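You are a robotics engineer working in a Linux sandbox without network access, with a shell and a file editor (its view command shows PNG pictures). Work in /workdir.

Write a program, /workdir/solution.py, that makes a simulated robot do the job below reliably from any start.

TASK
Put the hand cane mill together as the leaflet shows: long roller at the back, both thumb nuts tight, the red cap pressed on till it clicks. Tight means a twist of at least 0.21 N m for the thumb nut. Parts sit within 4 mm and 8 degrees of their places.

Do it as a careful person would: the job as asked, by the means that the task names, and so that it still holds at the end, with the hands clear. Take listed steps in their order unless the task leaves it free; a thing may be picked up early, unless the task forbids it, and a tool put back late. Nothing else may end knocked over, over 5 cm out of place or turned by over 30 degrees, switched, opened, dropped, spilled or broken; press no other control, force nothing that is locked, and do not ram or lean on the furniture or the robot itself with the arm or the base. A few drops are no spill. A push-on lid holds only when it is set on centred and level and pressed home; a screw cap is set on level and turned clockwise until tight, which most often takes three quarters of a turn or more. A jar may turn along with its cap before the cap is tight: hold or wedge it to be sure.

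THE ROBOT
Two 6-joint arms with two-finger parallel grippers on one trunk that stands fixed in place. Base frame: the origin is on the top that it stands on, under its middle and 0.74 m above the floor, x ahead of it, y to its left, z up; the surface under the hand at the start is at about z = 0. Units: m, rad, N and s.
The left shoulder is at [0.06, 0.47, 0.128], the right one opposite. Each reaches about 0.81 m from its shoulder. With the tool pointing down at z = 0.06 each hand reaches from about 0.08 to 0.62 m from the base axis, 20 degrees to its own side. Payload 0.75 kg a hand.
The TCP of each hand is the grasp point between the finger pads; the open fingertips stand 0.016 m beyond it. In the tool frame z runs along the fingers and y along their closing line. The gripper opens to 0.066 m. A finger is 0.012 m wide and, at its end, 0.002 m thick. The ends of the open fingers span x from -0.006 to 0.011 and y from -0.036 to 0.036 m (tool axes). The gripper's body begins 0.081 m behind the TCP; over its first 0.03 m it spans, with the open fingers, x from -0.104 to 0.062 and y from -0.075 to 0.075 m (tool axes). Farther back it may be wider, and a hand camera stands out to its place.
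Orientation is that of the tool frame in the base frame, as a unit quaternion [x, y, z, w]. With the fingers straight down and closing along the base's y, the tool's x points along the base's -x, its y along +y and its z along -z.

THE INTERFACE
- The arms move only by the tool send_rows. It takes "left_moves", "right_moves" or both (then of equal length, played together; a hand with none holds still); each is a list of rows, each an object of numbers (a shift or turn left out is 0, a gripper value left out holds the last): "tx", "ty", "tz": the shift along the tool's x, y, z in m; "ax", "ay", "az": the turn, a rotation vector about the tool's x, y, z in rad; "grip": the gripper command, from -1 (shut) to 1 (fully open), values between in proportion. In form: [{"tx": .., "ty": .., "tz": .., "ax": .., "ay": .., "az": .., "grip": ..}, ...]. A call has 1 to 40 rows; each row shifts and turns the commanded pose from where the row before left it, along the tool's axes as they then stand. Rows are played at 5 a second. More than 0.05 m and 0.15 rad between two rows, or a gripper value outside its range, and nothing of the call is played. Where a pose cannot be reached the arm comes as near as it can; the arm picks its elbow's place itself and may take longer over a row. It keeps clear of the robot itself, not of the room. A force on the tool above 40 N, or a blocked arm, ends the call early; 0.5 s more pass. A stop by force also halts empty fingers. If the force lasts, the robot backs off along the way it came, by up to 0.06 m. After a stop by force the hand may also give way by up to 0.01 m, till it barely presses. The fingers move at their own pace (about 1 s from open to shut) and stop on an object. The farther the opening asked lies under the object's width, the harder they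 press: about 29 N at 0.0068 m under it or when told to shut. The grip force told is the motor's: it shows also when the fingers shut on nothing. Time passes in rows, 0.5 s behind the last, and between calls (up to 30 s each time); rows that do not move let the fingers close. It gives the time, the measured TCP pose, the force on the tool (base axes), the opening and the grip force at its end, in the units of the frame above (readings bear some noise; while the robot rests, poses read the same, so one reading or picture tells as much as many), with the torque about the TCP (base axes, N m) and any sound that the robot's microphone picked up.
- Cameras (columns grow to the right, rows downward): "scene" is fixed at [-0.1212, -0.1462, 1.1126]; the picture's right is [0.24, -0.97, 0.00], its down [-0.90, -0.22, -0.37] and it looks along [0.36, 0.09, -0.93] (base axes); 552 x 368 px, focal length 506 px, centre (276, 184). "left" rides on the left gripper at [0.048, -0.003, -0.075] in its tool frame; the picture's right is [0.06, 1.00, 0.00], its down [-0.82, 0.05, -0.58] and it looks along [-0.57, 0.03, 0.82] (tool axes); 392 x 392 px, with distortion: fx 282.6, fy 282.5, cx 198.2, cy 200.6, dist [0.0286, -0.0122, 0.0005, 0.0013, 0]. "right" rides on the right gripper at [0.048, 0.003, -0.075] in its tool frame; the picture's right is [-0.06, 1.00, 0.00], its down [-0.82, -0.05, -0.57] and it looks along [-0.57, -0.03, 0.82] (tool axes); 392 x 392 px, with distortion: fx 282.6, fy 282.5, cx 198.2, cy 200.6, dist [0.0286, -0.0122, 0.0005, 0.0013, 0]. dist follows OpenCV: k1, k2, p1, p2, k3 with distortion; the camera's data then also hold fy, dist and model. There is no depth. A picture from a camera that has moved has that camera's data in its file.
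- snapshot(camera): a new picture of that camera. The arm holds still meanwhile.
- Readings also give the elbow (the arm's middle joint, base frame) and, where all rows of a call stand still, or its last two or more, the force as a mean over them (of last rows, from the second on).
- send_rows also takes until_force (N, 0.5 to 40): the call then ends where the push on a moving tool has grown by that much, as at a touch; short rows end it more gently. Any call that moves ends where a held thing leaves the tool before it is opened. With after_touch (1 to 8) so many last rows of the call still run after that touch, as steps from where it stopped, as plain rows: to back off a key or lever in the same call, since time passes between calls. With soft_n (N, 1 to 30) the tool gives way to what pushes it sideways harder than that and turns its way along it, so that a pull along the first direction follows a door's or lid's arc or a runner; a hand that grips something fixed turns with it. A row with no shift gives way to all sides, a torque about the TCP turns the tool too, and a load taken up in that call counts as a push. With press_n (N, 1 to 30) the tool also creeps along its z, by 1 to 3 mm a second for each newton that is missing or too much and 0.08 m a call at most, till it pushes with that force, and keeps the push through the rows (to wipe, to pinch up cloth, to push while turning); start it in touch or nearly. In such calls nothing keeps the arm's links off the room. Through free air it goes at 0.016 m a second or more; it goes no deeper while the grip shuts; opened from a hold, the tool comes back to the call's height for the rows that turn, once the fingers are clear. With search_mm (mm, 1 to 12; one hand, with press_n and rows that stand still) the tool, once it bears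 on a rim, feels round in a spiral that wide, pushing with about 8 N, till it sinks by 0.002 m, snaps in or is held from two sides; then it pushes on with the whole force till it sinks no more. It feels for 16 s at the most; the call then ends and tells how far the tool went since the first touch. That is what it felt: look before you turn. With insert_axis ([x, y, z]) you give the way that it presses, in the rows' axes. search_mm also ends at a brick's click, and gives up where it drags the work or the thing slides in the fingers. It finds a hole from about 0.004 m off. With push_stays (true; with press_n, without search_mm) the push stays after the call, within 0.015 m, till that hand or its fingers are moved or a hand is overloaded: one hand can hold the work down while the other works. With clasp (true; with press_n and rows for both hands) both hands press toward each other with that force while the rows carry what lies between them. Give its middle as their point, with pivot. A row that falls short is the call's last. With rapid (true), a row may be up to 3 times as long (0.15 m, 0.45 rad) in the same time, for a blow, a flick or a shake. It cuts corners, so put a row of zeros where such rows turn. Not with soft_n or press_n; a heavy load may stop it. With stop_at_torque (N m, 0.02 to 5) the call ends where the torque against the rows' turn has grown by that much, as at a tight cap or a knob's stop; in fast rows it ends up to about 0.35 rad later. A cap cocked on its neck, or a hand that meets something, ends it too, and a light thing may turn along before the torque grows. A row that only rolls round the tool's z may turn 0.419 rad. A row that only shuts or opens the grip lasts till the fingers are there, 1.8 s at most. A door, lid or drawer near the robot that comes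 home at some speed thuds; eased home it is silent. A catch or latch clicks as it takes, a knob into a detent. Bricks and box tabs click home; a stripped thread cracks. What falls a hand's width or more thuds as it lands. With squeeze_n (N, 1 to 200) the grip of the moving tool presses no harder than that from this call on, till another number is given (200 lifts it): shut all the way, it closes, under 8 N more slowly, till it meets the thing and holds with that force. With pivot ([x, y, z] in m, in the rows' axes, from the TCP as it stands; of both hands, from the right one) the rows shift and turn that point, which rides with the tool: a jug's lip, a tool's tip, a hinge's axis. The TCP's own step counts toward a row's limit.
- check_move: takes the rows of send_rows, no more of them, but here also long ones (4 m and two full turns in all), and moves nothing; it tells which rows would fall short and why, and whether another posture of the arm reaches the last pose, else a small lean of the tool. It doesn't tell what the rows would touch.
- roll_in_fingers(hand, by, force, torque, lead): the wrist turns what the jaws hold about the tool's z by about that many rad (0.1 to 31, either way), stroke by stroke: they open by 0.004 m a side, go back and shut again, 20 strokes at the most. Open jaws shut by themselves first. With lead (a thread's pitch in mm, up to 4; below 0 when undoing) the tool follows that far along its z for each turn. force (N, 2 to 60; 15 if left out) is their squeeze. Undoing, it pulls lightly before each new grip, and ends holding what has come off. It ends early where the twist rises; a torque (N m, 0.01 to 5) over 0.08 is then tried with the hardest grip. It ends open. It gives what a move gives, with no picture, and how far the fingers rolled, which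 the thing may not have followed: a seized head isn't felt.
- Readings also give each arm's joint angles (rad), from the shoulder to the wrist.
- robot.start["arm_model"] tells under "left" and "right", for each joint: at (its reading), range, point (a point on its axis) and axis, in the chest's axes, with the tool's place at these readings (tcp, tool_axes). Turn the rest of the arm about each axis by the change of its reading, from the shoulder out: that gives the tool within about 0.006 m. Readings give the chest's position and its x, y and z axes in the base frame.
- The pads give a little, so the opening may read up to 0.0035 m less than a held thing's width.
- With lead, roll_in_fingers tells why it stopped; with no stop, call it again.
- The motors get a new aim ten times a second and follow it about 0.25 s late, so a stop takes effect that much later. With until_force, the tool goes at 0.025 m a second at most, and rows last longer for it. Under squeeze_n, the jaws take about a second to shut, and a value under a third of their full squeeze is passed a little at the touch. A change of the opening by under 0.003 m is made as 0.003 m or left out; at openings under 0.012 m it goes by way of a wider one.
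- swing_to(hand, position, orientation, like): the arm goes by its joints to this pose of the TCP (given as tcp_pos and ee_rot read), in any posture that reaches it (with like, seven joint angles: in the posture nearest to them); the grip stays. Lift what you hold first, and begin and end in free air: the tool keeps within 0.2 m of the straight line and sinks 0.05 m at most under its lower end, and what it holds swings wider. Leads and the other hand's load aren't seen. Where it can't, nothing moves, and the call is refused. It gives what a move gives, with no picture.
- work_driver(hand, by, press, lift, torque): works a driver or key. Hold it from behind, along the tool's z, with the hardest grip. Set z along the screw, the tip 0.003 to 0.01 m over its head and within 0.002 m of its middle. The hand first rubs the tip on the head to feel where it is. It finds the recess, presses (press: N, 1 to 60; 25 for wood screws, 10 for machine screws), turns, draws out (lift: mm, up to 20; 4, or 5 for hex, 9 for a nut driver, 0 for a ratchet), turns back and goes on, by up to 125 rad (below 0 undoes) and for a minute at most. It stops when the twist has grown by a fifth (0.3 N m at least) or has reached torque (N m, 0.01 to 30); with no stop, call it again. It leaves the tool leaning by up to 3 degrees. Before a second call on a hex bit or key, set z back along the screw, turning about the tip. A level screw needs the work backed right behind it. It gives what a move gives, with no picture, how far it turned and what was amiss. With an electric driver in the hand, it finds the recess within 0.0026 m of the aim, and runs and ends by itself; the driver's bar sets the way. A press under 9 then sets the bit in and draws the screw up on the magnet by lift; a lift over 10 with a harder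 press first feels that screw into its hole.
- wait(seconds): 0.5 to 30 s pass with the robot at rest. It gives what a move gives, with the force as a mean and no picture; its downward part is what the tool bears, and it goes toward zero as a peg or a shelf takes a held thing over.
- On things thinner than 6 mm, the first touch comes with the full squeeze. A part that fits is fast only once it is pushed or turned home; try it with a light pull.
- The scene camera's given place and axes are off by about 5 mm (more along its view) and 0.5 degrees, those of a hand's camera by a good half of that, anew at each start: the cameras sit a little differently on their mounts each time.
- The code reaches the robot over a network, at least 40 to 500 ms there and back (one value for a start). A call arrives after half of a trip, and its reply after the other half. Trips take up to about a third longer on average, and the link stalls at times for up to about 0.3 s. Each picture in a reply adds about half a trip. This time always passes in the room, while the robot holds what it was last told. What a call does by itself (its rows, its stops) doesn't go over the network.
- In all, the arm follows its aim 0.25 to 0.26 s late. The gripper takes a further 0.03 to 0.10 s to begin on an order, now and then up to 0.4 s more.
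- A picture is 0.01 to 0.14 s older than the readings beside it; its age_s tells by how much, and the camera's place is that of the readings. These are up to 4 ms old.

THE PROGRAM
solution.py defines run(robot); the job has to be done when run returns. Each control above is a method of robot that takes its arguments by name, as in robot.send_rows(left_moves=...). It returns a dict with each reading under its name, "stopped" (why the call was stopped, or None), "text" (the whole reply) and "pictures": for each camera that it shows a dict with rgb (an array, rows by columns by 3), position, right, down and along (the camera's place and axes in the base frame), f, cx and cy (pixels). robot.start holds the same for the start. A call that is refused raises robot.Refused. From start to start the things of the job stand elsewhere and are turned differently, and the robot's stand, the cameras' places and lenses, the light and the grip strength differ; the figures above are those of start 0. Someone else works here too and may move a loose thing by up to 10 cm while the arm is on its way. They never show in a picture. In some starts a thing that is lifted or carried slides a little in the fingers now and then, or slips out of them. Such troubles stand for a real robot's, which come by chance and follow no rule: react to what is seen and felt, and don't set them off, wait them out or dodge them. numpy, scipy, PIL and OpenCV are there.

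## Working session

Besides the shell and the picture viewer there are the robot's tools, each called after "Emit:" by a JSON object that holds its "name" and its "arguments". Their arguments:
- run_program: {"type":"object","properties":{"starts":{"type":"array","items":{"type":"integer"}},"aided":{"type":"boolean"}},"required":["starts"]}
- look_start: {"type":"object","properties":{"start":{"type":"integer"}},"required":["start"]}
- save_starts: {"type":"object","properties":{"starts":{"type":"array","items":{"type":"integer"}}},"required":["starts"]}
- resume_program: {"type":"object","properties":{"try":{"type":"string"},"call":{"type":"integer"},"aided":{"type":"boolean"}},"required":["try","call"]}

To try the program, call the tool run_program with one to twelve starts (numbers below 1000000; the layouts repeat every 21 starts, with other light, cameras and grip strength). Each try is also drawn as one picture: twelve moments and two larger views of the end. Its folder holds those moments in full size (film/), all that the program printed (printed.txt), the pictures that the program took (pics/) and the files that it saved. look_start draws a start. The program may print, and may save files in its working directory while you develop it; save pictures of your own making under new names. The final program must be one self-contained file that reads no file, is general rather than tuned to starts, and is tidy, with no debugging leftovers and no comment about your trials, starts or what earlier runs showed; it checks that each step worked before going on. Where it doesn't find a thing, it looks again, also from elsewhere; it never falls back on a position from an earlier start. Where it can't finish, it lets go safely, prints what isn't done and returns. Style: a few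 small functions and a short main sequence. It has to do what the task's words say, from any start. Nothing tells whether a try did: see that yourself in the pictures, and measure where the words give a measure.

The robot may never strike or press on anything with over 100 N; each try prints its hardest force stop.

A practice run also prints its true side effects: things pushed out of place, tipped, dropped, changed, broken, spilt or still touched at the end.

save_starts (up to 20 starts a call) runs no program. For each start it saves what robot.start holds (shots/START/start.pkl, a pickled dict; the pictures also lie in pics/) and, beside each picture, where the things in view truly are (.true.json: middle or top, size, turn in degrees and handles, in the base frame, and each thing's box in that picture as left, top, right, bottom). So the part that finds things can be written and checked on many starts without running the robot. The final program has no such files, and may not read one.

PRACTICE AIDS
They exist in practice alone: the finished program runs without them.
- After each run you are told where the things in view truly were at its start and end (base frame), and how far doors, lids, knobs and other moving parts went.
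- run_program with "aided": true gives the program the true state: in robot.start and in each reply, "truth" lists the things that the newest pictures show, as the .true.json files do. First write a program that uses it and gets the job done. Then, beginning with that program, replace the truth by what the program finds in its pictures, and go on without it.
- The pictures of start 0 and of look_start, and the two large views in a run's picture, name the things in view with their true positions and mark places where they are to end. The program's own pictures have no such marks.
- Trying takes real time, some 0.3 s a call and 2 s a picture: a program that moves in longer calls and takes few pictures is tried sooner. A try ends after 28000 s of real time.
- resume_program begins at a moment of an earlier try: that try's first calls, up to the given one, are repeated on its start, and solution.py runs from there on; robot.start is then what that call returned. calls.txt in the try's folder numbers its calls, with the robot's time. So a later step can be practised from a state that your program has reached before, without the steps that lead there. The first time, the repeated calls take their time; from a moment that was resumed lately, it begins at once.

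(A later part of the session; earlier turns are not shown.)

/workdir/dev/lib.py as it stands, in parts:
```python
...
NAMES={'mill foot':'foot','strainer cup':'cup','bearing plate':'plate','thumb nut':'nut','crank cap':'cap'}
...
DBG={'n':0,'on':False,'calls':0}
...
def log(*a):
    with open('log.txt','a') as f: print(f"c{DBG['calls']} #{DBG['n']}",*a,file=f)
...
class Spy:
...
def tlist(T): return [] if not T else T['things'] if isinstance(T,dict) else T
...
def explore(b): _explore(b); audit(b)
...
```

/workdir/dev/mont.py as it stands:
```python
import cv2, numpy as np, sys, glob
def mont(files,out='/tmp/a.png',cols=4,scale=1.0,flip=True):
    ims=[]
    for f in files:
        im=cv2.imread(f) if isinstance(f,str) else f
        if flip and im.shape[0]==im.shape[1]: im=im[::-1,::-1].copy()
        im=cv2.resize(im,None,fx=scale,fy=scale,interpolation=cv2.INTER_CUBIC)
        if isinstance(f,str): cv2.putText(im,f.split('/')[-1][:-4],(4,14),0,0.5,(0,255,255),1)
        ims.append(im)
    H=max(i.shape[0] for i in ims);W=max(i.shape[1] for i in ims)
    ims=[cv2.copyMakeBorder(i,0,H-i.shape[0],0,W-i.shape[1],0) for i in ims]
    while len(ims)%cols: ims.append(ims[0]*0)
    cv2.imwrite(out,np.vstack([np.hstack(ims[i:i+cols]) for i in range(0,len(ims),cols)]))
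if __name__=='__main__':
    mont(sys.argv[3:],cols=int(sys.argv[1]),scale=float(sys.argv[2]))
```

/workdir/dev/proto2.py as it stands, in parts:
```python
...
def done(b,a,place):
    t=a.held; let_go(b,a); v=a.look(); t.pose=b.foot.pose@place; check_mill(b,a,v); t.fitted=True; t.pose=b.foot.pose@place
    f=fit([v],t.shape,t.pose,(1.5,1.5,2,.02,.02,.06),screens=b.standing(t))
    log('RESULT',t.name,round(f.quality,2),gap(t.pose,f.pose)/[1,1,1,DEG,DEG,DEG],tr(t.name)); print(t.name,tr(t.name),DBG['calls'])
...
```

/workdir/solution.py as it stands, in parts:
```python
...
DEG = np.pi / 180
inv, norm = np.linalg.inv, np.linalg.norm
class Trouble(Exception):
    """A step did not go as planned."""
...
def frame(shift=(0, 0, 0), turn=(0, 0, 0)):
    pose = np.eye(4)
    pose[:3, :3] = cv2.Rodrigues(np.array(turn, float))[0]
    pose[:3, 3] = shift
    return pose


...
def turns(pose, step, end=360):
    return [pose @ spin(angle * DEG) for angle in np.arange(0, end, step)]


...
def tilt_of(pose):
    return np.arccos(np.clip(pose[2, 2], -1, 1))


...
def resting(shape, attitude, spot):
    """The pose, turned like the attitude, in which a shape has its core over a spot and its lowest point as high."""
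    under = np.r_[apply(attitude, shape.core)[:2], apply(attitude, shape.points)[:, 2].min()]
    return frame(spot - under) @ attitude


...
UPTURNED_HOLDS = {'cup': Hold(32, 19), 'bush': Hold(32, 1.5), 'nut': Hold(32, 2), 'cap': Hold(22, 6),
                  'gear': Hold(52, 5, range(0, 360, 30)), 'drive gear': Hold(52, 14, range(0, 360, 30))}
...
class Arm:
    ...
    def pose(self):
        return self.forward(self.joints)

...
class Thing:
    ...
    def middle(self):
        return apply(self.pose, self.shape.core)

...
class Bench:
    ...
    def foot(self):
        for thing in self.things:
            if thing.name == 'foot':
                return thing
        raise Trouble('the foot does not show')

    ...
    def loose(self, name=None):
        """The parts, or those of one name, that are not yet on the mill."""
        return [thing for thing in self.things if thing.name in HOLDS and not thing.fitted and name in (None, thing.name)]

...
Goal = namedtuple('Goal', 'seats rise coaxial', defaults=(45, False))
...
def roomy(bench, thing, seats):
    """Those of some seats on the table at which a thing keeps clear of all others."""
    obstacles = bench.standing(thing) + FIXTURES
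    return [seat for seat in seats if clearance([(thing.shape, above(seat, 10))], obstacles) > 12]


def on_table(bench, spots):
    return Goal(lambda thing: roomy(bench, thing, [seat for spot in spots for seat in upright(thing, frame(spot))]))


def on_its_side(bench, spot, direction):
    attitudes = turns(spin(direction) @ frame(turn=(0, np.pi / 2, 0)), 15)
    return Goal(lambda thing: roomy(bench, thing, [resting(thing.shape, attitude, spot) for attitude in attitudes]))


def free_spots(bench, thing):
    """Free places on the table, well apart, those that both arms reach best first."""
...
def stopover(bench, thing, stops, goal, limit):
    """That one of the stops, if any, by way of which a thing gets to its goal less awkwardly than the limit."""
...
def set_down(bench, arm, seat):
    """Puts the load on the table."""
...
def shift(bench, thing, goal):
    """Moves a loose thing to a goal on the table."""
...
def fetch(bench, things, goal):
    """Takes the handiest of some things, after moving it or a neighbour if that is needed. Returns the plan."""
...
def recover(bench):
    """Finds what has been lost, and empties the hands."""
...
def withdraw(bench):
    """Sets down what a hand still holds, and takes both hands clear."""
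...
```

View /tmp/audit_a.png

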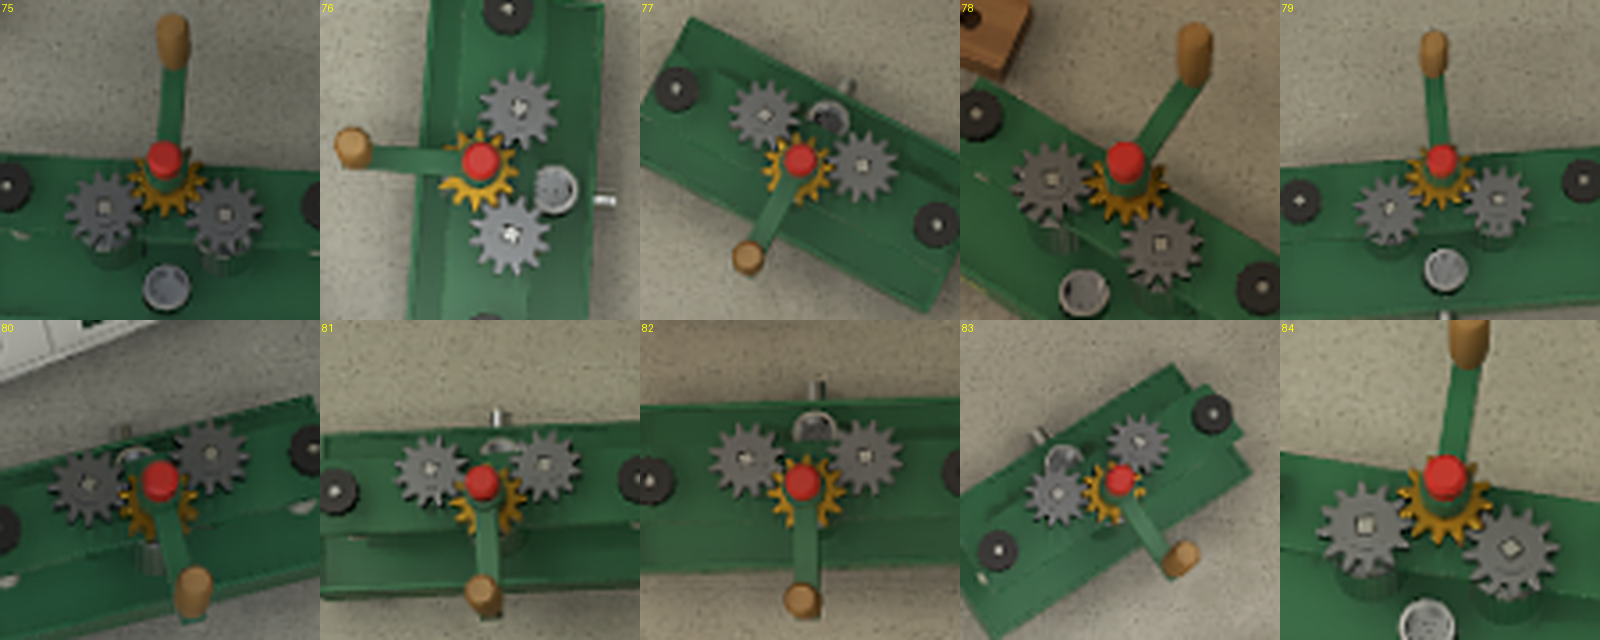

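```bash
cd /workdir; cat src/d_vision.py; cat dev/lib.py; cat dev/stub.sh; cat dev/exp_flats.py; cat dev/exp_bush.py; cat runs/047_start77/pics/973_right.json
```

```text
# ---------------------------------------------------------------- fitting shapes to pictures

FAINT = 0.06
Fit = namedtuple('Fit', 'pose quality count')


def camera_pose(picture):
    axes = np.array([picture['right'], picture['down'], picture['along']]).T
    return frame(np.array(picture['position']) * 1000, Rotation.from_matrix(axes).as_rotvec())


class View:
    """A picture, the pose of its camera, and the robot's parts, as (shape, pose), that may hide things in it."""

    def __init__(self, picture, camera, screens=()):
        self.image = picture['rgb'].astype(np.uint8)
        self.size = np.array(self.image.shape[1::-1])
        self.focal = np.array([picture['f'], picture.get('fy', picture['f'])])
        self.centre = np.array([picture['cx'], picture['cy']]) - 0.5
        self.dist = np.array(picture.get('dist', np.zeros(5)), float)
        self.camera, self.screens = camera, [(shape, inv(camera) @ pose) for shape, pose in screens]
        self.arm = self.angles = self.blur = self.field = None

    def pixels(self, points):
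        local = apply(inv(self.camera), points)
        x, y = np.moveaxis(local[..., :2] / np.maximum(local[..., 2:], 1), -1, 0)
        r2, (k1, k2, p1, p2, _) = np.minimum(x * x + y * y, 1.5), self.dist
        gain = 1 + k1 * r2 + k2 * r2 * r2
        return np.stack([x * gain + 2 * p1 * x * y + p2 * (r2 + 2 * x * x),
                         y * gain + 2 * p2 * x * y + p1 * (r2 + 2 * y * y)], -1) * self.focal + self.centre

    def rays(self, pixels):
        flat = cv2.undistortPoints(((np.reshape(pixels, (-1, 1, 2)) - self.centre) / self.focal), np.eye(3), self.dist)
        return unit(np.c_[flat[:, 0], np.ones(len(flat))] @ self.camera[:3, :3].T)

    def frames(self, points):
        pixels = self.pixels(points)
        return ((pixels > 2) & (pixels < self.size - 3)).all(1) & (apply(inv(self.camera), points)[:, 2] > 20)

    def sees(self, points, screens=()):
        eye, seen = self.camera[:3, 3], self.frames(points)
        for shape, pose in [*[(shape, self.camera @ pose) for shape, pose in self.screens], *screens]:
            back = inv(pose)
            seen[seen] = ~shape.hides(apply(back, eye), apply(back, points[seen] + 2 * unit(eye - points[seen])), 0.7)
        return seen

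    def outline(self, shape, pose, spacing):
        """The shape's edge points, so many pixels apart: places, inward directions, inward pixel normals, cues."""
        eye = self.camera[:3, 3]
        points, along, cues = shape.outline(apply(inv(pose), eye), spacing * norm(apply(pose, shape.middle) - eye) / self.focal[0])
        points, along = apply(pose, points), along @ pose[:3, :3].T
        normals = unit(self.pixels(points + 0.1 * along) - self.pixels(points))[:, ::-1] * [1, -1]
        return points, unit(np.cross(along, points - eye)), normals, cues

    def edges(self, shape, pose, screens=(), spacing=3):
        """The part of the outline that shows: places, inward directions, pixels, inward pixel normals, cues."""
        points, inward, normals, cues = self.outline(shape, pose, spacing)
        seen = self.sees(points, screens)
        return points[seen], inward[seen], self.pixels(points[seen]), normals[seen], cues[seen]

    def sample(self, pixels):
        pixels = pixels.astype(np.float32)
        return cv2.remap(self.image, pixels[..., 0], pixels[..., 1], cv2.INTER_LINEAR, borderMode=cv2.BORDER_REPLICATE) / np.float32(255)

    def softened(self, blur):
        return cv2.GaussianBlur(self.image / np.float32(255), (0, 0), blur)

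    def contrast(self, pixels, normals, cues, span):
        """The colour step of the right kind at each offset along the normals."""
        line = pixels[:, None] + np.arange(-span - 2, span + 3)[:, None] * normals[:, None]
        side = (normals[:, ::-1] * [1, -1])[:, None]
        colours = sum(self.sample(line + k * side) for k in (-1, 0, 1)) / 3
        steps = (colours[:, 2:] - colours[:, :-2]) / (colours.mean((1, 2)) + 0.1)[:, None, None]
        return np.where(cues[:, None] > 0, (steps * COLOUR_STEPS[cues][:, None]).sum(2).clip(0), norm(steps, axis=2))

    def clear_of(self, screens):
        """1 at the pixels that are well clear of the robot's parts and the screens, else 0."""
        pixels = np.mgrid[:self.size[1]:3, :self.size[0]:3][::-1].transpose(1, 2, 0) + 1.0
        far = self.camera[:3, 3] + 2000 * self.rays(pixels.clip(3, self.size - 4))
        return cv2.erode(cv2.resize(np.uint8(self.sees(far, screens)).reshape(pixels.shape[:2]), self.size), np.ones((7, 7)))

    @cached_property
    def free(self):
        return self.clear_of(())

    def without(self, screens):
        """The same view with no edges where the screens are."""
        twin = copy.copy(self)
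        twin.free, twin.blur = self.clear_of(screens), None
        return twin

    def directions(self, blur):
        """For each pixel and cue, the direction of the edge there as x and y; without a cue, its angle is doubled."""
        if blur != self.blur:
            soft = np.log(self.softened(0.8) + 0.06)
            steps = cv2.Sobel(soft, -1, 1, 0, scale=0.25) + 1j * cv2.Sobel(soft, -1, 0, 1, scale=0.25)
            signed = steps @ unit(COLOUR_STEPS[1:]).T
            energy = length(abs(steps))[..., None] ** 2
            layers = np.dstack([(steps ** 2).sum(2, keepdims=True) / (energy + FAINT ** 2),
                                signed * abs(signed) / (0.93 * abs(signed) ** 2 + 0.07 * energy + FAINT ** 2)])
            layers = cv2.GaussianBlur((layers * self.free[..., None]).astype(np.complex64).view(np.float32), (0, 0), blur)
            layers[[0, -1]] = layers[:, [0, -1]] = 0
            self.blur, self.field = blur, (127 * layers).astype(np.int8).reshape(*layers.shape[:2], -1, 2)
        return self.field

    def support(self, pixels, normals, cues, blur):
        """Up to 1 where the picture has edges of the given kinds and directions; about 0 on chance ones."""
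        x, y = np.moveaxis(np.clip(pixels + 0.5, 0, self.size - 1).astype(int), -1, 0)
        wanted = (normals @ [1, 1j]) ** np.where(cues > 0, 1, 2) / 127
        found = self.directions(blur)[y, x, cues]
        return found[..., 0] * wanted.real + found[..., 1] * wanted.imag

    @cached_property
    def tints(self):
        """For each of the tints, the pixels that have it, with small holes filled."""
        soft = np.log(self.softened(1.3) + 0.03)
        return {tint: cv2.morphologyEx(np.uint8(soft @ COLOUR_STEPS[tint] > least) * self.free, cv2.MORPH_CLOSE, np.ones((19, 19)))
                for tint, least in ((GREEN, 0.25), (BRASS, 0.45), (RED, 0.9))}

    def nearest_edges(self, pixels, normals, cues, span):
        """Offsets of the likeliest edges along the normals, and weights from 0 to 1."""
        contrast = self.contrast(pixels, normals, cues, span)
        a, b, c = contrast[:, :-2], contrast[:, 1:-1], contrast[:, 2:]
        offsets = np.arange(-span, span + 1) + np.clip(0.5 * (a - c) / np.minimum(a - 2 * b + c, -1e-6), -0.5, 0.5)
        strength = b * ((b >= a) & (b > c))
        best = np.arange(len(b)), (np.sqrt(strength) * np.exp(-0.8 * (offsets / span) ** 2)).argmax(1)
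        return offsets[best], np.clip((strength[best] - 0.04) / 0.1, 0, 1)


def search(view, shape, pose, moves, count, screens=()):
    """The poses, among moves @ pose, at which the shape's outline meets the most edges."""
    points, _, _, normals, cues = view.edges(shape, pose, screens, 5)
    if len(points) < 8:
        return [pose]
    moved = points @ moves[:, :3, :3].transpose(0, 2, 1) + moves[:, None, :3, 3]
    scores = view.support(view.pixels(moved), normals, cues, 1).mean(1)
    return moves[np.argsort(-scores)[:count]] @ pose


def slide(view, shape, pose, span, screens=()):
    """Shifts the pose across the picture to where its outline meets the most edges."""
    points, _, pixels, normals, cues = view.edges(shape, pose, screens, 4)
    if len(points) < 10:
        return pose
    reach = int(1.42 * span) + 1
    support = cv2.GaussianBlur(np.tanh(5 * view.contrast(pixels, normals, cues, reach)), (7, 1), 1)
    shifts = np.mgrid[-span:span + 1, -span:span + 1].reshape(2, -1).T
    columns = np.round(normals @ shifts.T).astype(int) + reach + 1
    score = np.take_along_axis(support, columns, 1).mean(0) - 0.03 * (norm(shifts, axis=1) / span) ** 2
    was, now = view.rays([pixels.mean(0), pixels.mean(0) + shifts[score.argmax()]])
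    return frame((now - was) * norm(points.mean(0) - view.camera[:3, 3])) @ pose


def fit(views, shape, guess, sigma, about=None, start=None, spans=(5, 3, 2, 2), screens=()):
    """Fits a shape's edges to the views. The guess holds within sigma (three shifts and turns of frame about)."""
    about = frame(guess[:3, 3]) if about is None else about
    grip, pose = inv(guess) @ about, guess if start is None else start
    prior = np.diag(1 / np.array(sigma, float) ** 2)
    for span in spans:
        here, rows = pose @ grip, []
        for view in views:
            points, inward, pixels, normals, cues = view.edges(shape, pose, screens)
            if len(points):
                offsets, weights = view.nearest_edges(pixels, normals, cues, span)
                gain = ((view.pixels(points + 0.1 * inward) - pixels) * normals).sum(1) / 0.1
                pull = gain[:, None] * inward @ here[:3, :3]
                rows.append(np.c_[pull, np.cross(apply(inv(here), points), pull), offsets, weights, 0.6 + 0.2 * abs(gain)])
        if sum(map(len, rows)) < 10:
            return Fit(pose, 0, 0)
        rows, step = np.vstack(rows), np.zeros(6)
        slopes, (offsets, weights, slack) = rows[:, :6], rows[:, 6:].T
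        for scale in np.array([0.6, 0.35, 0.25, 0.25]) * span:
            trust = 0.25 * weights / (scale + (offsets - slopes @ step) ** 2 / scale) ** 2
            step = np.linalg.solve(slopes.T @ (trust[:, None] * slopes) + prior,
                                   slopes.T @ (trust * offsets) - prior @ gap(about, here))
        pose = here @ nudge(step) @ inv(grip)
    return Fit(pose, np.mean(weights * (abs(offsets - slopes @ step) < slack)), len(rows))


def refit(view, shape, guess, span, sigma, screens):
    """Fits a shape to one view, in which it may be up to span pixels from the guess."""
    return fit([view], shape, guess, sigma, start=slide(view, shape, guess, span, screens), screens=screens)
import glob,os,sys
for f in sorted(glob.glob('/workdir/src/[a-z]_*.py')):
    exec(compile(open(f).read(),f,'exec'),globals())
import json,pickle,time
from mont import mont
np.set_printoptions(precision=2,suppress=True,linewidth=200)
def cam_of(p):
    U,_,V=np.linalg.svd(np.array([p['right'],p['down'],p['along']]).T); T=frame(np.array(p['position'])*1000); T[:3,:3]=U@V; return T
def load_pic(path):
    d=json.load(open(path[:-4]+'.json')); d['rgb']=cv2.imread(path)[:,:,::-1].copy(); return d
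def load(path):
    d=load_pic(path); return View(d,cam_of(d))
COLS=((0,255,255),(255,0,255),(255,255,0),(0,0,255),(0,255,0),(255,128,0))
def overlay(view,items,scale=2,screens=(),text='',normals=False):
    im=cv2.resize(view.image[:,:,::-1].copy(),None,fx=scale,fy=scale,interpolation=cv2.INTER_CUBIC)
    for k,(shape,pose) in enumerate(items):
        _,_,px,n,c=view.edges(shape,pose,[s for s in screens if s[0] is not shape],4)
        for (u,v),m in zip(px,n):
            p=(int((u+.5)*scale),int((v+.5)*scale)); cv2.circle(im,p,1 if scale>=2 else 0,COLS[k%6],-1)
            if normals: cv2.line(im,p,(int(p[0]+6*m[0]),int(p[1]+6*m[1])),COLS[k%6])
    if im.shape[0]==im.shape[1]: im=im[::-1,::-1].copy()
    if text: cv2.putText(im,text,(4,14),0,0.5,(0,255,255),1)
    return im
def sheet(ims,cols=4,scale=1.0,out='/tmp/a.png'): mont(ims,out,cols,scale,flip=False)
NAMES={'mill foot':'foot','strainer cup':'cup','bearing plate':'plate','thumb nut':'nut','crank cap':'cap'}
def truth_pose(t):
    n=NAMES.get(t['name'],t['name'])
    if n not in SHAPES: return n,None
    c=np.array(t['centre'])*1000; sh=SHAPES[n]; R=spin((t['yaw']-90*(n=='crank'))*DEG)
    mid={'foot':np.array([0,-8,60.5])}.get(n,sh.middle)
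    if t['tilt']>45: R=R@frame(turn=(0,np.pi/2,0))
    T=frame(c-R[:3,:3]@mid)@R
    if t['tilt']<5 and abs(T[2,3])<1.5: T[2,3]=0
    return n,T
def truth_things(bench,truth):
    for t in (truth['things'] if isinstance(truth,dict) else truth):
        n,T=truth_pose(t)
        if T is not None and not any(o.name==n and norm(o.pose[:3,3]-T[:3,3])<15 for o in bench.things):
            bench.things.append(Thing(n,T))
DBG={'n':0,'on':False,'calls':0}
def name_of(shape): return next((k for k,v in SHAPES.items() if v is shape),'?')
def dbg(view,items,text,screens=()):
    if not DBG['on']: return
    os.makedirs('dbg',exist_ok=True); DBG['n']+=1
    cv2.imwrite(f"dbg/{DBG['n']:04d}.jpg",overlay(view,items,2,screens,f"{DBG['n']} c{DBG['calls']} {text}"))
_fit=fit
def fit(views,shape,guess,sigma,*a,**k):
    r=_fit(views,shape,guess,sigma,*a,**k)
    if DBG['on'] and views:
        dbg(views[-1],[(shape,r.pose)],f'{name_of(shape)} q{r.quality:.2f} n{r.count}',k.get('screens',()))
    return r
def log(*a):
    with open('log.txt','a') as f: print(f"c{DBG['calls']} #{DBG['n']}",*a,file=f)
TIMES={}; T0=time.time()
def times(): print('wall',round(time.time()-T0),'cpu',round(time.process_time()),{k:(n,round(t)) for k,(n,t) in TIMES.items()})
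class Spy:
    def __init__(s,robot): s.r=robot; s.start=robot.start; s.Refused=robot.Refused; DBG['on']=True
    def __getattr__(s,name):
        def call(**k):
            t0=time.time(); r=getattr(s.r,name)(**k); DBG['calls']+=1; e=TIMES.setdefault(name,[0,0]); e[0]+=1; e[1]+=time.time()-t0
            DBG['time']=r.get('time_s',DBG.get('time'))
            if r.get('truth'):
                DBG['truth']=r['truth']
                for t in tlist(r['truth']): DBG.setdefault('seen',{})[t['name'],*np.round(t['centre'],2)]=t
            with open('calls.pkl','ab') as f: pickle.dump((name,k,{a:b for a,b in r.items() if a!='pictures'}),f)
            extra=[l for l in r['text'].split('\n') if not l.startswith(('stops so far','truth','left_','right_','time_s','chest','left joints','right joints'))]
            if extra and name!='snapshot': log('   ROBOT',name,' / '.join(extra)[:600])
            return r
        return call

UNITS=np.array([1,1,1,DEG,DEG,DEG])
def tlist(T): return [] if not T else T['things'] if isinstance(T,dict) else T
def tr(name):
    T=tlist(DBG.get('truth')); f=[x for x in T if x['name']=='mill foot']
    if not f: return None
    F=truth_pose(f[0])[1]; P=[(apply(inv(F),np.array(x['centre'])*1000),x) for x in T if NAMES.get(x['name'],x['name'])==name]
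    return [(p.round(1).tolist(),round(x['yaw']-f[0]['yaw'])%360,x['tilt']) for p,x in P if abs(p[0])<140 and abs(p[1])<70]
def checkpoint(b):
    os.makedirs('state',exist_ok=True)
    keep=('zero','shift','way','shoulder','mount','aim','drift','angles','width','clicks')
    pickle.dump(([{k:getattr(a,k) for k in keep} for a in b.arms],[dict(vars(t)) for t in b.things]),open(f"state/{DBG['calls']}.pkl",'wb'))
    return f"t{DBG.get('time',0):.0f} cpu{time.process_time():.0f}"
def restore(robot,path):
    A,T=pickle.load(open(path,'rb'))
    robot.start.setdefault('pictures',{})
    for s in('left','right'): robot.start['pictures'][s]=dict(position=[0,0,0],right=[1,0,0],down=[0,1,0],along=[0,0,1])
    b=Bench(robot)
    for a,v in zip(b.arms,A): vars(a).update(v)
    for v in T: t=Thing(v['name'],v['pose']); vars(t).update(v); b.things.append(t)
    return b
def pack(view): return dict(rgb=view.image,f=view.focal[0],fy=view.focal[1],cx=view.centre[0]+.5,cy=view.centre[1]+.5,dist=view.dist),view.camera
def quiet(f):
    def g(*a,**k):
        on=DBG['on']; DBG['on']=False
        try: return f(*a,**k)
        finally: DBG['on']=on
    return g
def record(kind,bench,arm,view,**k):
    with open('views.pkl','ab') as f: pickle.dump(dict(kind=kind,view=pack(view),side=arm.side,pose=arm.pose,width=arm.width,grasp=arm.grasp,first=arm.first_grasp,held=bench.things.index(arm.held) if arm.held else None,things=[dict(vars(t)) for t in bench.things],call=DBG['calls'],truth=DBG.get('truth'),**k),f)
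_check_load=quiet(check_load)
def check_load(bench,arm,view):
    record('load',bench,arm,view)
    try: return _check_load(bench,arm,view)
    finally: dbg(view,[(arm.held.shape,arm.load)],'load '+arm.held.name,bench.standing())
_check_mill=check_mill
def check_mill(bench,arm,view,span):
    record('mill',bench,arm,view,span=span); return _check_mill(bench,arm,view,span)
_look=Arm.look
def look(self): DBG['view']=_look(self); return DBG['view']
Arm.look=look
_sight=quiet(sight)
def sight(bench,arm,thing,span,sigma):
    before=thing.pose,thing.known
    try: return _sight(bench,arm,thing,span,sigma)
    finally:
        record('sight',bench,arm,DBG['view'],thing=bench.things.index(thing),before=before,span=span,sigma=sigma)
        dbg(DBG['view'],[(thing.shape,thing.pose)],'sight '+thing.name,bench.standing(thing))
def audit(b):
    o=''
    for t in DBG.get('seen',{}).values():
        n,P=truth_pose(t)
        if P is None: continue
        c=[x for x in b.things if x.name==n and x.lying==(tilt_of(P)>1) and norm(x.middle-apply(P,x.shape.core))<(50 if x.lying else 15)]
        if not c: o+=f' MISSING {n}{P[:3,3].round()}'
        elif n in('plate','crank','foot') and abs(wrap(yaw_of(c[0].pose@inv(P))))>.1: o+=f' YAW {n} {wrap(yaw_of(c[0].pose@inv(P)))/DEG:.0f}'
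    log('AUDIT',len(b.things),o)
_explore=quiet(explore)
def explore(b): _explore(b); audit(b)
look_again=quiet(look_again)
_settle=settle
def settle(views,shape,guess,screens):
    r=_settle(views,shape,guess,screens)
    with open('examine.pkl','ab') as f: pickle.dump(dict(views=[(pack(v),[(sh.points,v.camera@p) for sh,p in v.screens]) for v in views],name=name_of(shape),guess=guess,screens=[(name_of(a),p) for a,p in screens if name_of(a)!='?'],truth=DBG.get('truth'),call=DBG['calls']),f)
    DBG['on']=True
    for v in views: dbg(v,[(shape,r.pose)],f'examine q{r.quality:.2f}',screens)
    DBG['on']=False
    return r
_run=run
def run(robot):
    try: _run(Spy(robot))
    except Exception:
        import traceback; log('CRASH',traceback.format_exc()); raise
    finally:
        import resource; log('END',DBG.get('time'),time.process_time(),resource.getrusage(0).ru_maxrss//1024,'MB')
def true_of(arm):
    L=[x for x in tlist(DBG.get('truth')) if arm.held and NAMES.get(x['name'],x['name'])==arm.held.name]; f=[x for x in tlist(DBG.get('truth')) if x['name']=='mill foot']
    if not L or not f: return ''
    x=min(L,key=lambda x:norm(np.array(x['centre'])*1000-arm.pose[:3,3])); p=apply(inv(truth_pose(f[0])[1]),np.array(x['centre'])*1000)
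    return f"T({p[0]:.0f} {p[1]:.0f} {p[2]:.0f}) t{x['tilt']}"
printf "import sys; sys.path.insert(0,'/workdir/dev')\nfrom lib import run\n" > /workdir/solution.py
import lib
from lib import *
_s=lib.sight
def sight(bench,arm,thing,span,sigma):
    first=not thing.known and not thing.lying and not getattr(thing,'spoilt',0) and thing.name in ROLLERS
    _s(bench,arm,thing,span,sigma)
    if first: thing.spoilt=1; thing.pose=thing.pose@spin(42*DEG); log('SPOILT')
lib.sight=sight
def body(robot):
    b=Bench(robot); lib.explore(b)
    rollers=[t for t in b.things if t.name in ROLLERS]
    for t in rollers:
        if t.lying: t.spoilt=1
        if t.lying and t.name=='short roller': t.pose=end_for_end(t.shape,t.pose)
    for t in sorted(rollers,key=lambda t:not t.lying)[:max(1,sum(t.lying for t in rollers))]:
        for k in range(7):
            try:
                lib.recover(b); log('=====',t.name,t.lying,t.middle)
                goal=on_table(b,free_spots(b,t)[:6])
                plan=lib.fetch(b,[t],goal)
                log('HELD',plan.arm.width); print(t.name,'held',plan.arm.width,'try',k)
                lib.set_down(b,plan.arm,plan.seat); break
            except (Trouble,robot.Refused) as e:
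                print('trouble',t.name,e); log('TROUBLE',e); [a.mishaps.append(a.pose) for a in b.arms]
    withdraw(b)
def run(robot):
    try: body(Spy(robot))
    except Exception:
        import traceback; log('CRASH',traceback.format_exc()); print(traceback.format_exc())
import sys; sys.path.insert(0,'/workdir/dev')
from lib import *
import lib
def which(robot):
    p=robot.start['pictures']['scene']['position']
    for d in glob.glob('/workdir/runs/032_start*'):
        if norm(np.array(json.load(open(d+'/pics/000_scene.json'))['position'])-p)<1e-3: return d
def fresh(robot):
    d=which(robot); f=min(glob.glob(d+'/state/*.pkl'),key=lambda s:int(s.split('/')[-1][:-4]))
    A,T=pickle.load(open(f,'rb')); b=Bench(robot)
    for a,v in zip(b.arms,A):
        for k in('zero','shift','shoulder','mount'): setattr(a,k,v[k])
        a.read(robot.start); a.aim=a.forward(a.angles); a.rezero()
    for v in T: t=Thing(v['name'],v['pose']); vars(t).update(v); b.things.append(t)
    for a in b.arms: b.lift(a,165)
    for a in b.arms: b.park(a)
    return b
def creep(self,poses,pace=3):
    here,aim,aims=self.joints,self.solve(self.aim),[]
    for pose in poses:
        there=self.solve(pose); rows=int(norm((pose-self.forward(here))[:3,3])/pace)+1
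        way=np.where(abs(there-here)>3e-4,np.sign(there-here),self.way)
        aim=aim+self.lag(there,way)-self.lag(here,self.way)
        aims+=[self.forward(aim+(there-here)*k/rows) for k in range(1,rows+1)]
        aim,here,self.way=aim+there-here,there,way
    if not self.send(aims+2*aims[-1:]): raise Trouble('stopped short')
Arm.creep=creep
def astray(arm,seat): return np.r_[(arm.load-seat)[:3,3],Rotation.from_matrix((arm.load@inv(seat))[:3,:3]).as_rotvec()]
def steered(arm,shift,turn=0):
    wrist=apply(arm.pose,-LINKS[5]); x,y,z=arm.load[:3,3]-wrist
    return frame(wrist,((turn*x-shift[1])/z,(shift[0]+turn*y)/z,turn))@frame(-wrist)@arm.pose
def sink(arm,seat,height,shift):
    goal=steered(arm,shift); goal=above(goal,min(-0.3,seat[2,3]+height-(goal@arm.grasp)[2,3]))
    arm.creep([goal]); at=astray(arm,seat)
    return at,arm.load[2,3]-(goal@arm.grasp)[2,3]
def axes(arm):
    y=unit(arm.pose[:2,1]); return np.array([[-y[1],y[0]],y])
def T(arm):
    L=[x for x in tlist(DBG.get('truth')) if NAMES.get(x['name'],x['name'])==arm.held.name]
    if not L: return ''
    x=min(L,key=lambda x:norm(np.array(x['centre'])*1000-arm.pose[:3,3])); return f"T z{x['centre'][2]*1000:.0f} t{x['tilt']}"
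def show(tag,arm,at,*k): log(' ',tag,axes(arm)@at[:2],round(at[2],1),'F',arm.force,*k,T(arm))
def regrip(b,arm,grasp0,place):
    seat=b.foot.pose@place
    arm.grip(opening(arm.held,6)); arm.grasp=arm.first_grasp=grasp0
    arm.move(above(seat,2)@inv(grasp0),3,False); arm.move(seat@inv(grasp0),3); arm.grip(0)
    arm.move(above(arm.pose,26),6,False); check_load(b,arm,arm.look()); arm.first_grasp=arm.grasp
def trial(b,arm,place,ledge,method,err,grasp0):
    arm.move(above(b.foot.pose@place,ledge+12)@inv(arm.grasp),6)
    watch(b,arm,place,12); seat=b.foot.pose@place; at=astray(arm,seat); show('top',arm,at)
    if norm(at[:2])>4: arm.move(above(seat,ledge+12)@inv(arm.grasp),3); at=astray(arm,seat)
    spot=err@axes(arm)
    for h in(6.5,3): at,lag=sink(arm,seat,ledge+h,spot-at[:2]); show('air',arm,at,round(lag,1))
    watch(b,arm,place,6); seat=b.foot.pose@place; at=astray(arm,seat); show('seen',arm,at)
    f0=arm.force[2]; total=0; used=0
    while at[2]>ledge-3.5:
        at,lag=sink(arm,seat,at[2]-1.1,(spot-at[:2])*(at[2]>ledge+.5)); total+=lag; show('step',arm,at,round(total,1),round(arm.force[2]-f0,1))
        if total+(arm.force[2]-f0)/2.5>2.6:
            if used>=3: break
            used+=1; before=at[2]
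            if method=='builtin':
                arm.read(arm.robot.send_rows(**{arm.side+'_moves':[{}]*5},press_n=8,search_mm=4,insert_axis=(-arm.pose[2,:3]).tolist()))
                arm.rezero(); at=astray(arm,seat); show('search',arm,at); break
            if method=='lines':
                x=(0,1.4,-1.4)[used-1]; P=[(0,2.5),(x,2.5),(x,0),(x,-2.5),(0,-2.5),(0,0)]
            else:
                r=(1.2,2.2,3)[used-1]; P=[*circle(r,0,sides=8)[:,:2],(r,0),(0,0)]
            base=spot-at[:2] if method=='linesx' else 0
            arm.creep([steered(arm,np.array(p)@axes(arm)+base) for p in P],1.3); at=astray(arm,seat); total-=before-at[2]; show('wiggle',arm,at,round(total,1),round(arm.force[2]-f0,1))
            if total+(arm.force[2]-f0)/2.5>2.6: total=2.6-(arm.force[2]-f0)/2.5-1.2
    ok=at[2]<ledge-3.5
    if ok and at[2]>1:
        at,lag=sink(arm,seat,-0.5,(0,0)); show('home',arm,at,round(lag,1)); ok=at[2]<3
    log('TRIAL',method,err,'ok' if ok else 'FAIL','wiggles',used,T(arm))
    if not ok:
        flat=frame((np.sign(place[0,3]+1e-3)*(75 if abs(place[0,3])>5 else 22),0 if abs(place[0,3])>5 else 35,30))@spin(yaw_of(place))
        arm.move(above(arm.pose,10),3,False); arm.move(above(b.foot.pose@flat,8)@inv(arm.grasp),6); arm.move(above(b.foot.pose@flat,0)@inv(arm.grasp),3,False)
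        regrip(b,arm,grasp0,flat)
    else: regrip(b,arm,grasp0,place)
def main(robot):
    b=fresh(robot); step=STEPS[1]; rng=np.random.default_rng(int(abs(b.foot.pose[0,3])*100))
    plan=fetch(b,b.loose('bush'),Goal(partial(seats_for,b,step),28)); arm=plan.arm; place=inv(b.foot.pose)@plan.seat
    carry_over(b,arm,place,25); grasp0=plan.grasp; log('PLACE',place[:3,3],'reach',norm(arm.pose[:2,3]-arm.shoulder[:2]),'joints',arm.joints)
    for k in range(18):
        a=rng.uniform(0,6.28); err=(0,1.5,2.3)[k//3%3]*np.array([np.cos(a),np.sin(a)])
        log('== trial',k,f"t{DBG['time']:.0f}")
        try: trial(b,arm,place,13.5,('lines','circles','builtin')[k%3],err,grasp0)
        except Trouble as t:
            log('TROUBLE',t)
            if not arm.holding: break
def run(robot):
    try: main(Spy(robot))
    except Exception:
        import traceback; log('CRASH',traceback.format_exc())
{"position": [0.274, -0.4835, 0.0986], "right": [-0.9751, 0.2087, -0.0746], "down": [0.1303, 0.8118, 0.5692], "along": [0.1794, 0.5453, -0.8188], "f": 282.6, "cx": 198.2, "cy": 200.6, "fy": 282.5, "dist": [0.0286, -0.0122, 0.0005, 0.0013, 0], "model": "radial", "age_s": 0.078}
```

View /tmp/audit_b.png

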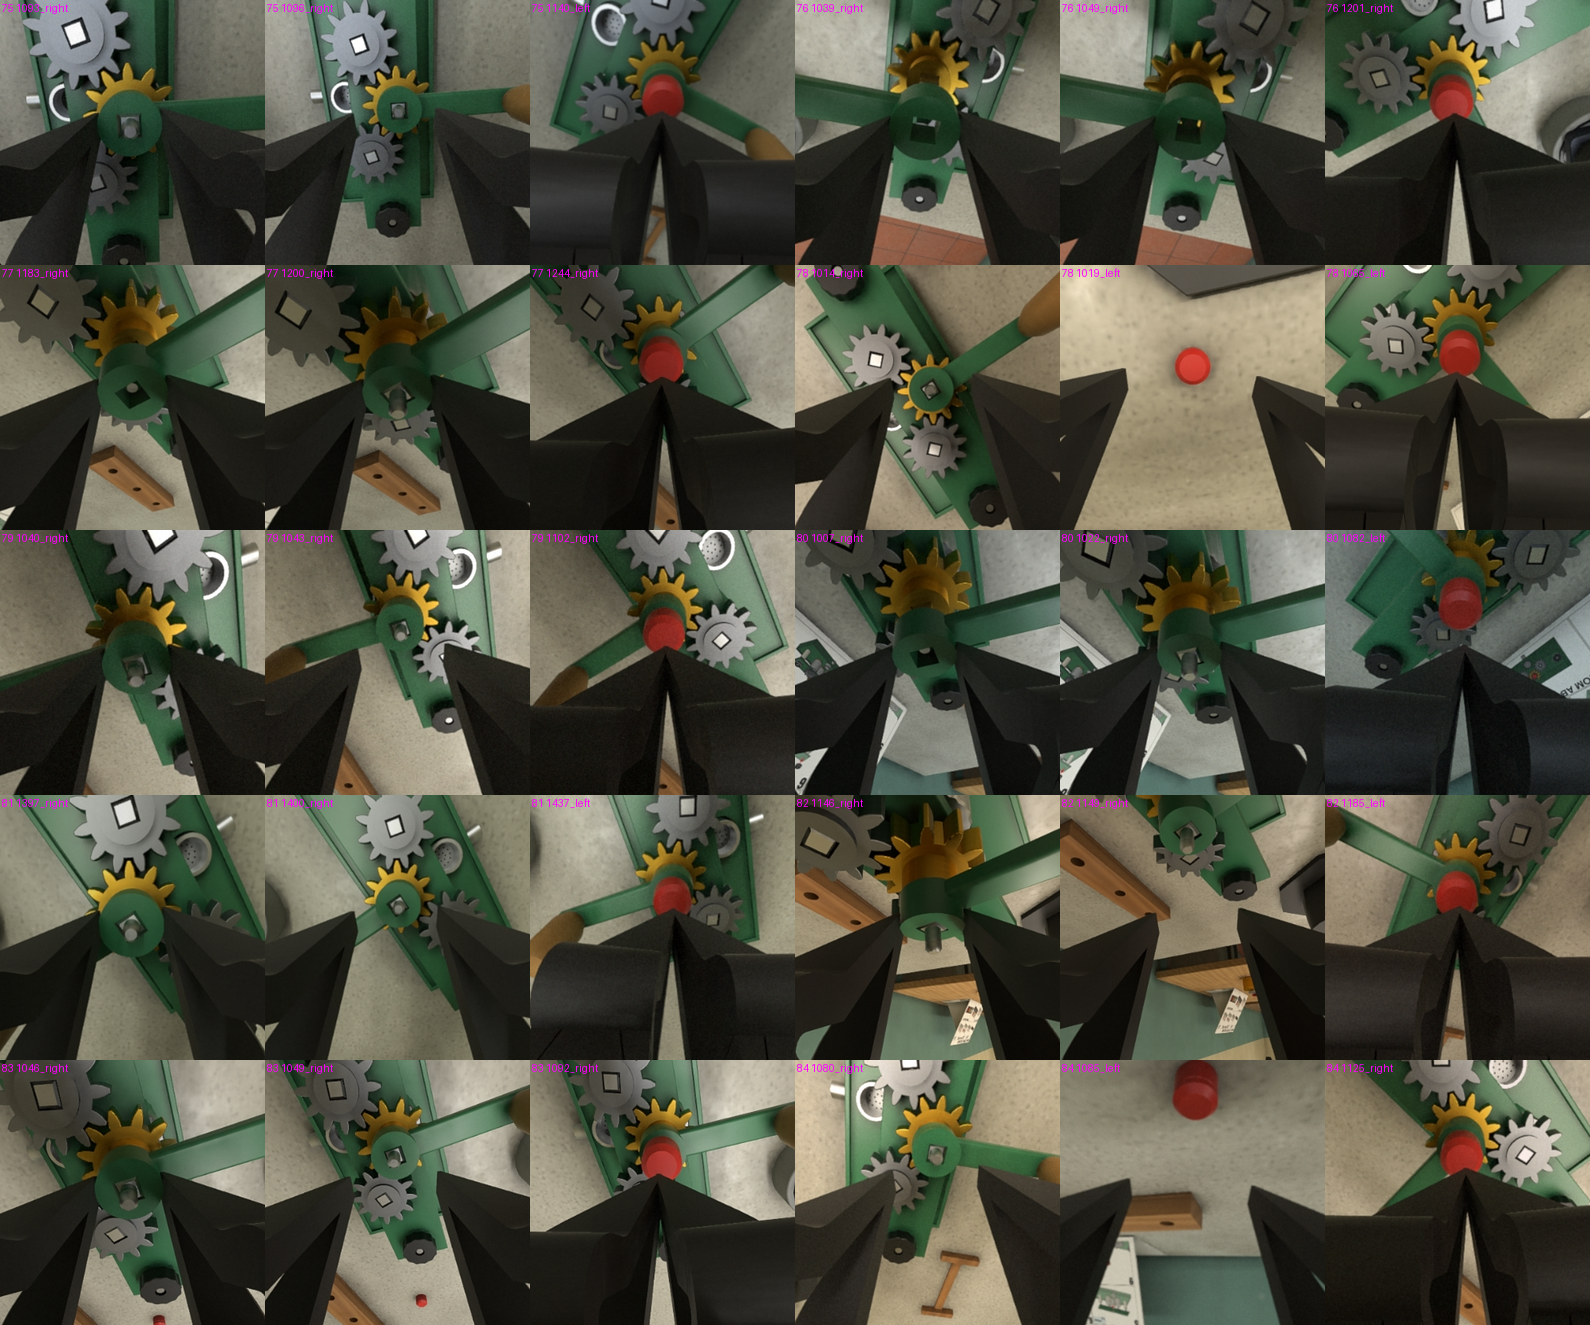

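```bash
cd /workdir; cat > dev/exp_upturn.py <<'EOF'
import lib
from lib import *
Thing.upturned=property(lambda s:(tilt_of(s.pose)>=2.3 or getattr(s,'down',False) and s.lying) and s.name in UPTURNED_HOLDS)
def true_tilt(t):
    L=[x for x in tlist(DBG.get('truth')) if NAMES.get(x['name'],x['name'])==t.name]
    if not L: return None
    x=min(L,key=lambda x:norm(np.array(x['centre'])*1000-t.middle)); return x['tilt'],np.round(np.array(x['centre'])*1000-t.middle).tolist()
def upside(b,spots):
    return Goal(lambda t: roomy(b,t,[resting(t.shape,a,s) for s in spots for a in turns(frame(turn=(0,np.pi,0)),15)]))
def attempt(b,what,f,done,n=4):
    for k in range(n):
        try:
            lib.recover(b)
            if done(): return True
            f()
        except (Trouble,b.robot.Refused) as e:
            print('  trouble',what,e); log('TROUBLE',e); [a.mishaps.append(a.pose) for a in b.arms]
    lib.recover(b); return done()
def turn_down(b,t):
    t.down=True; spots=free_spots(b,t)
    if not t.lying:
        stop=stopover(b,t,[on_its_side(b,s,a*DEG) for s in spots[:5] for a in range(0,360,45)],upside(b,spots[:3]),np.inf)
        if not stop: raise Trouble('no stop')
        lib.shift(b,t,stop); print('  on its side',true_tilt(t))
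    lib.shift(b,t,upside(b,free_spots(b,t)[:6]))
def stand(b,t):
    plan=lib.fetch(b,[t],on_table(b,free_spots(b,t)[:6])); lib.set_down(b,plan.arm,plan.seat)
def refind(b,t,tag):
    was=t.pose; t.lost=True; lib.recover(b); print(t.name,tag,'found at tilt',round(tilt_of(t.pose)/DEG),'true',true_tilt(t))
    if abs(tilt_of(t.pose)-tilt_of(was))>1: t.pose=was
def body(robot):
    b=Bench(robot); lib.explore(b); k=int(abs(b.foot.pose[0,3])*1000)
    for name in ['gear','cup',['nut','drive gear','cap','bush'][k%4]]:
        t=min(b.loose(name),key=lambda t:abs(t.middle[1])); log('=====',name)
        try:
            refind(b,t,'upright')
            ok=attempt(b,'down',lambda:turn_down(b,t),lambda:tilt_of(t.pose)>2.3); t.down=False
            print(name,'turned down',ok,true_tilt(t))
            refind(b,t,'upturned'); log('===== back',name)
            ok=attempt(b,'back',lambda:stand(b,t),lambda:tilt_of(t.pose)<1)
            print(name,'turned back',ok,true_tilt(t))
        except (Trouble,Lost) as e: print('gave up',name,e)
    withdraw(b)
def run(robot):
    try: body(Spy(robot))
    except Exception:
        import traceback; log('CRASH',traceback.format_exc()); print(traceback.format_exc())
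EOF
printf "import sys; sys.path.insert(0,'/workdir/dev')\nfrom exp_upturn import run\n" > solution.py; cd dev; python3 -c "import exp_upturn"; grep -h "EXAMINE" ../runs/04[0-6]*/log.txt | awk '{print $4,$5}' | sed 's/\[.*//' | sort | uniq -c; df -h /workdir | tail -1
```

```text
      8 bush 
      7 cap 
      4 crank 
      2 cup 
     19 gear 
     12 long roller
     20 nut 
      1 plate 
     12 short roller
/dev/vda        252G   14G   68G  17% /
```

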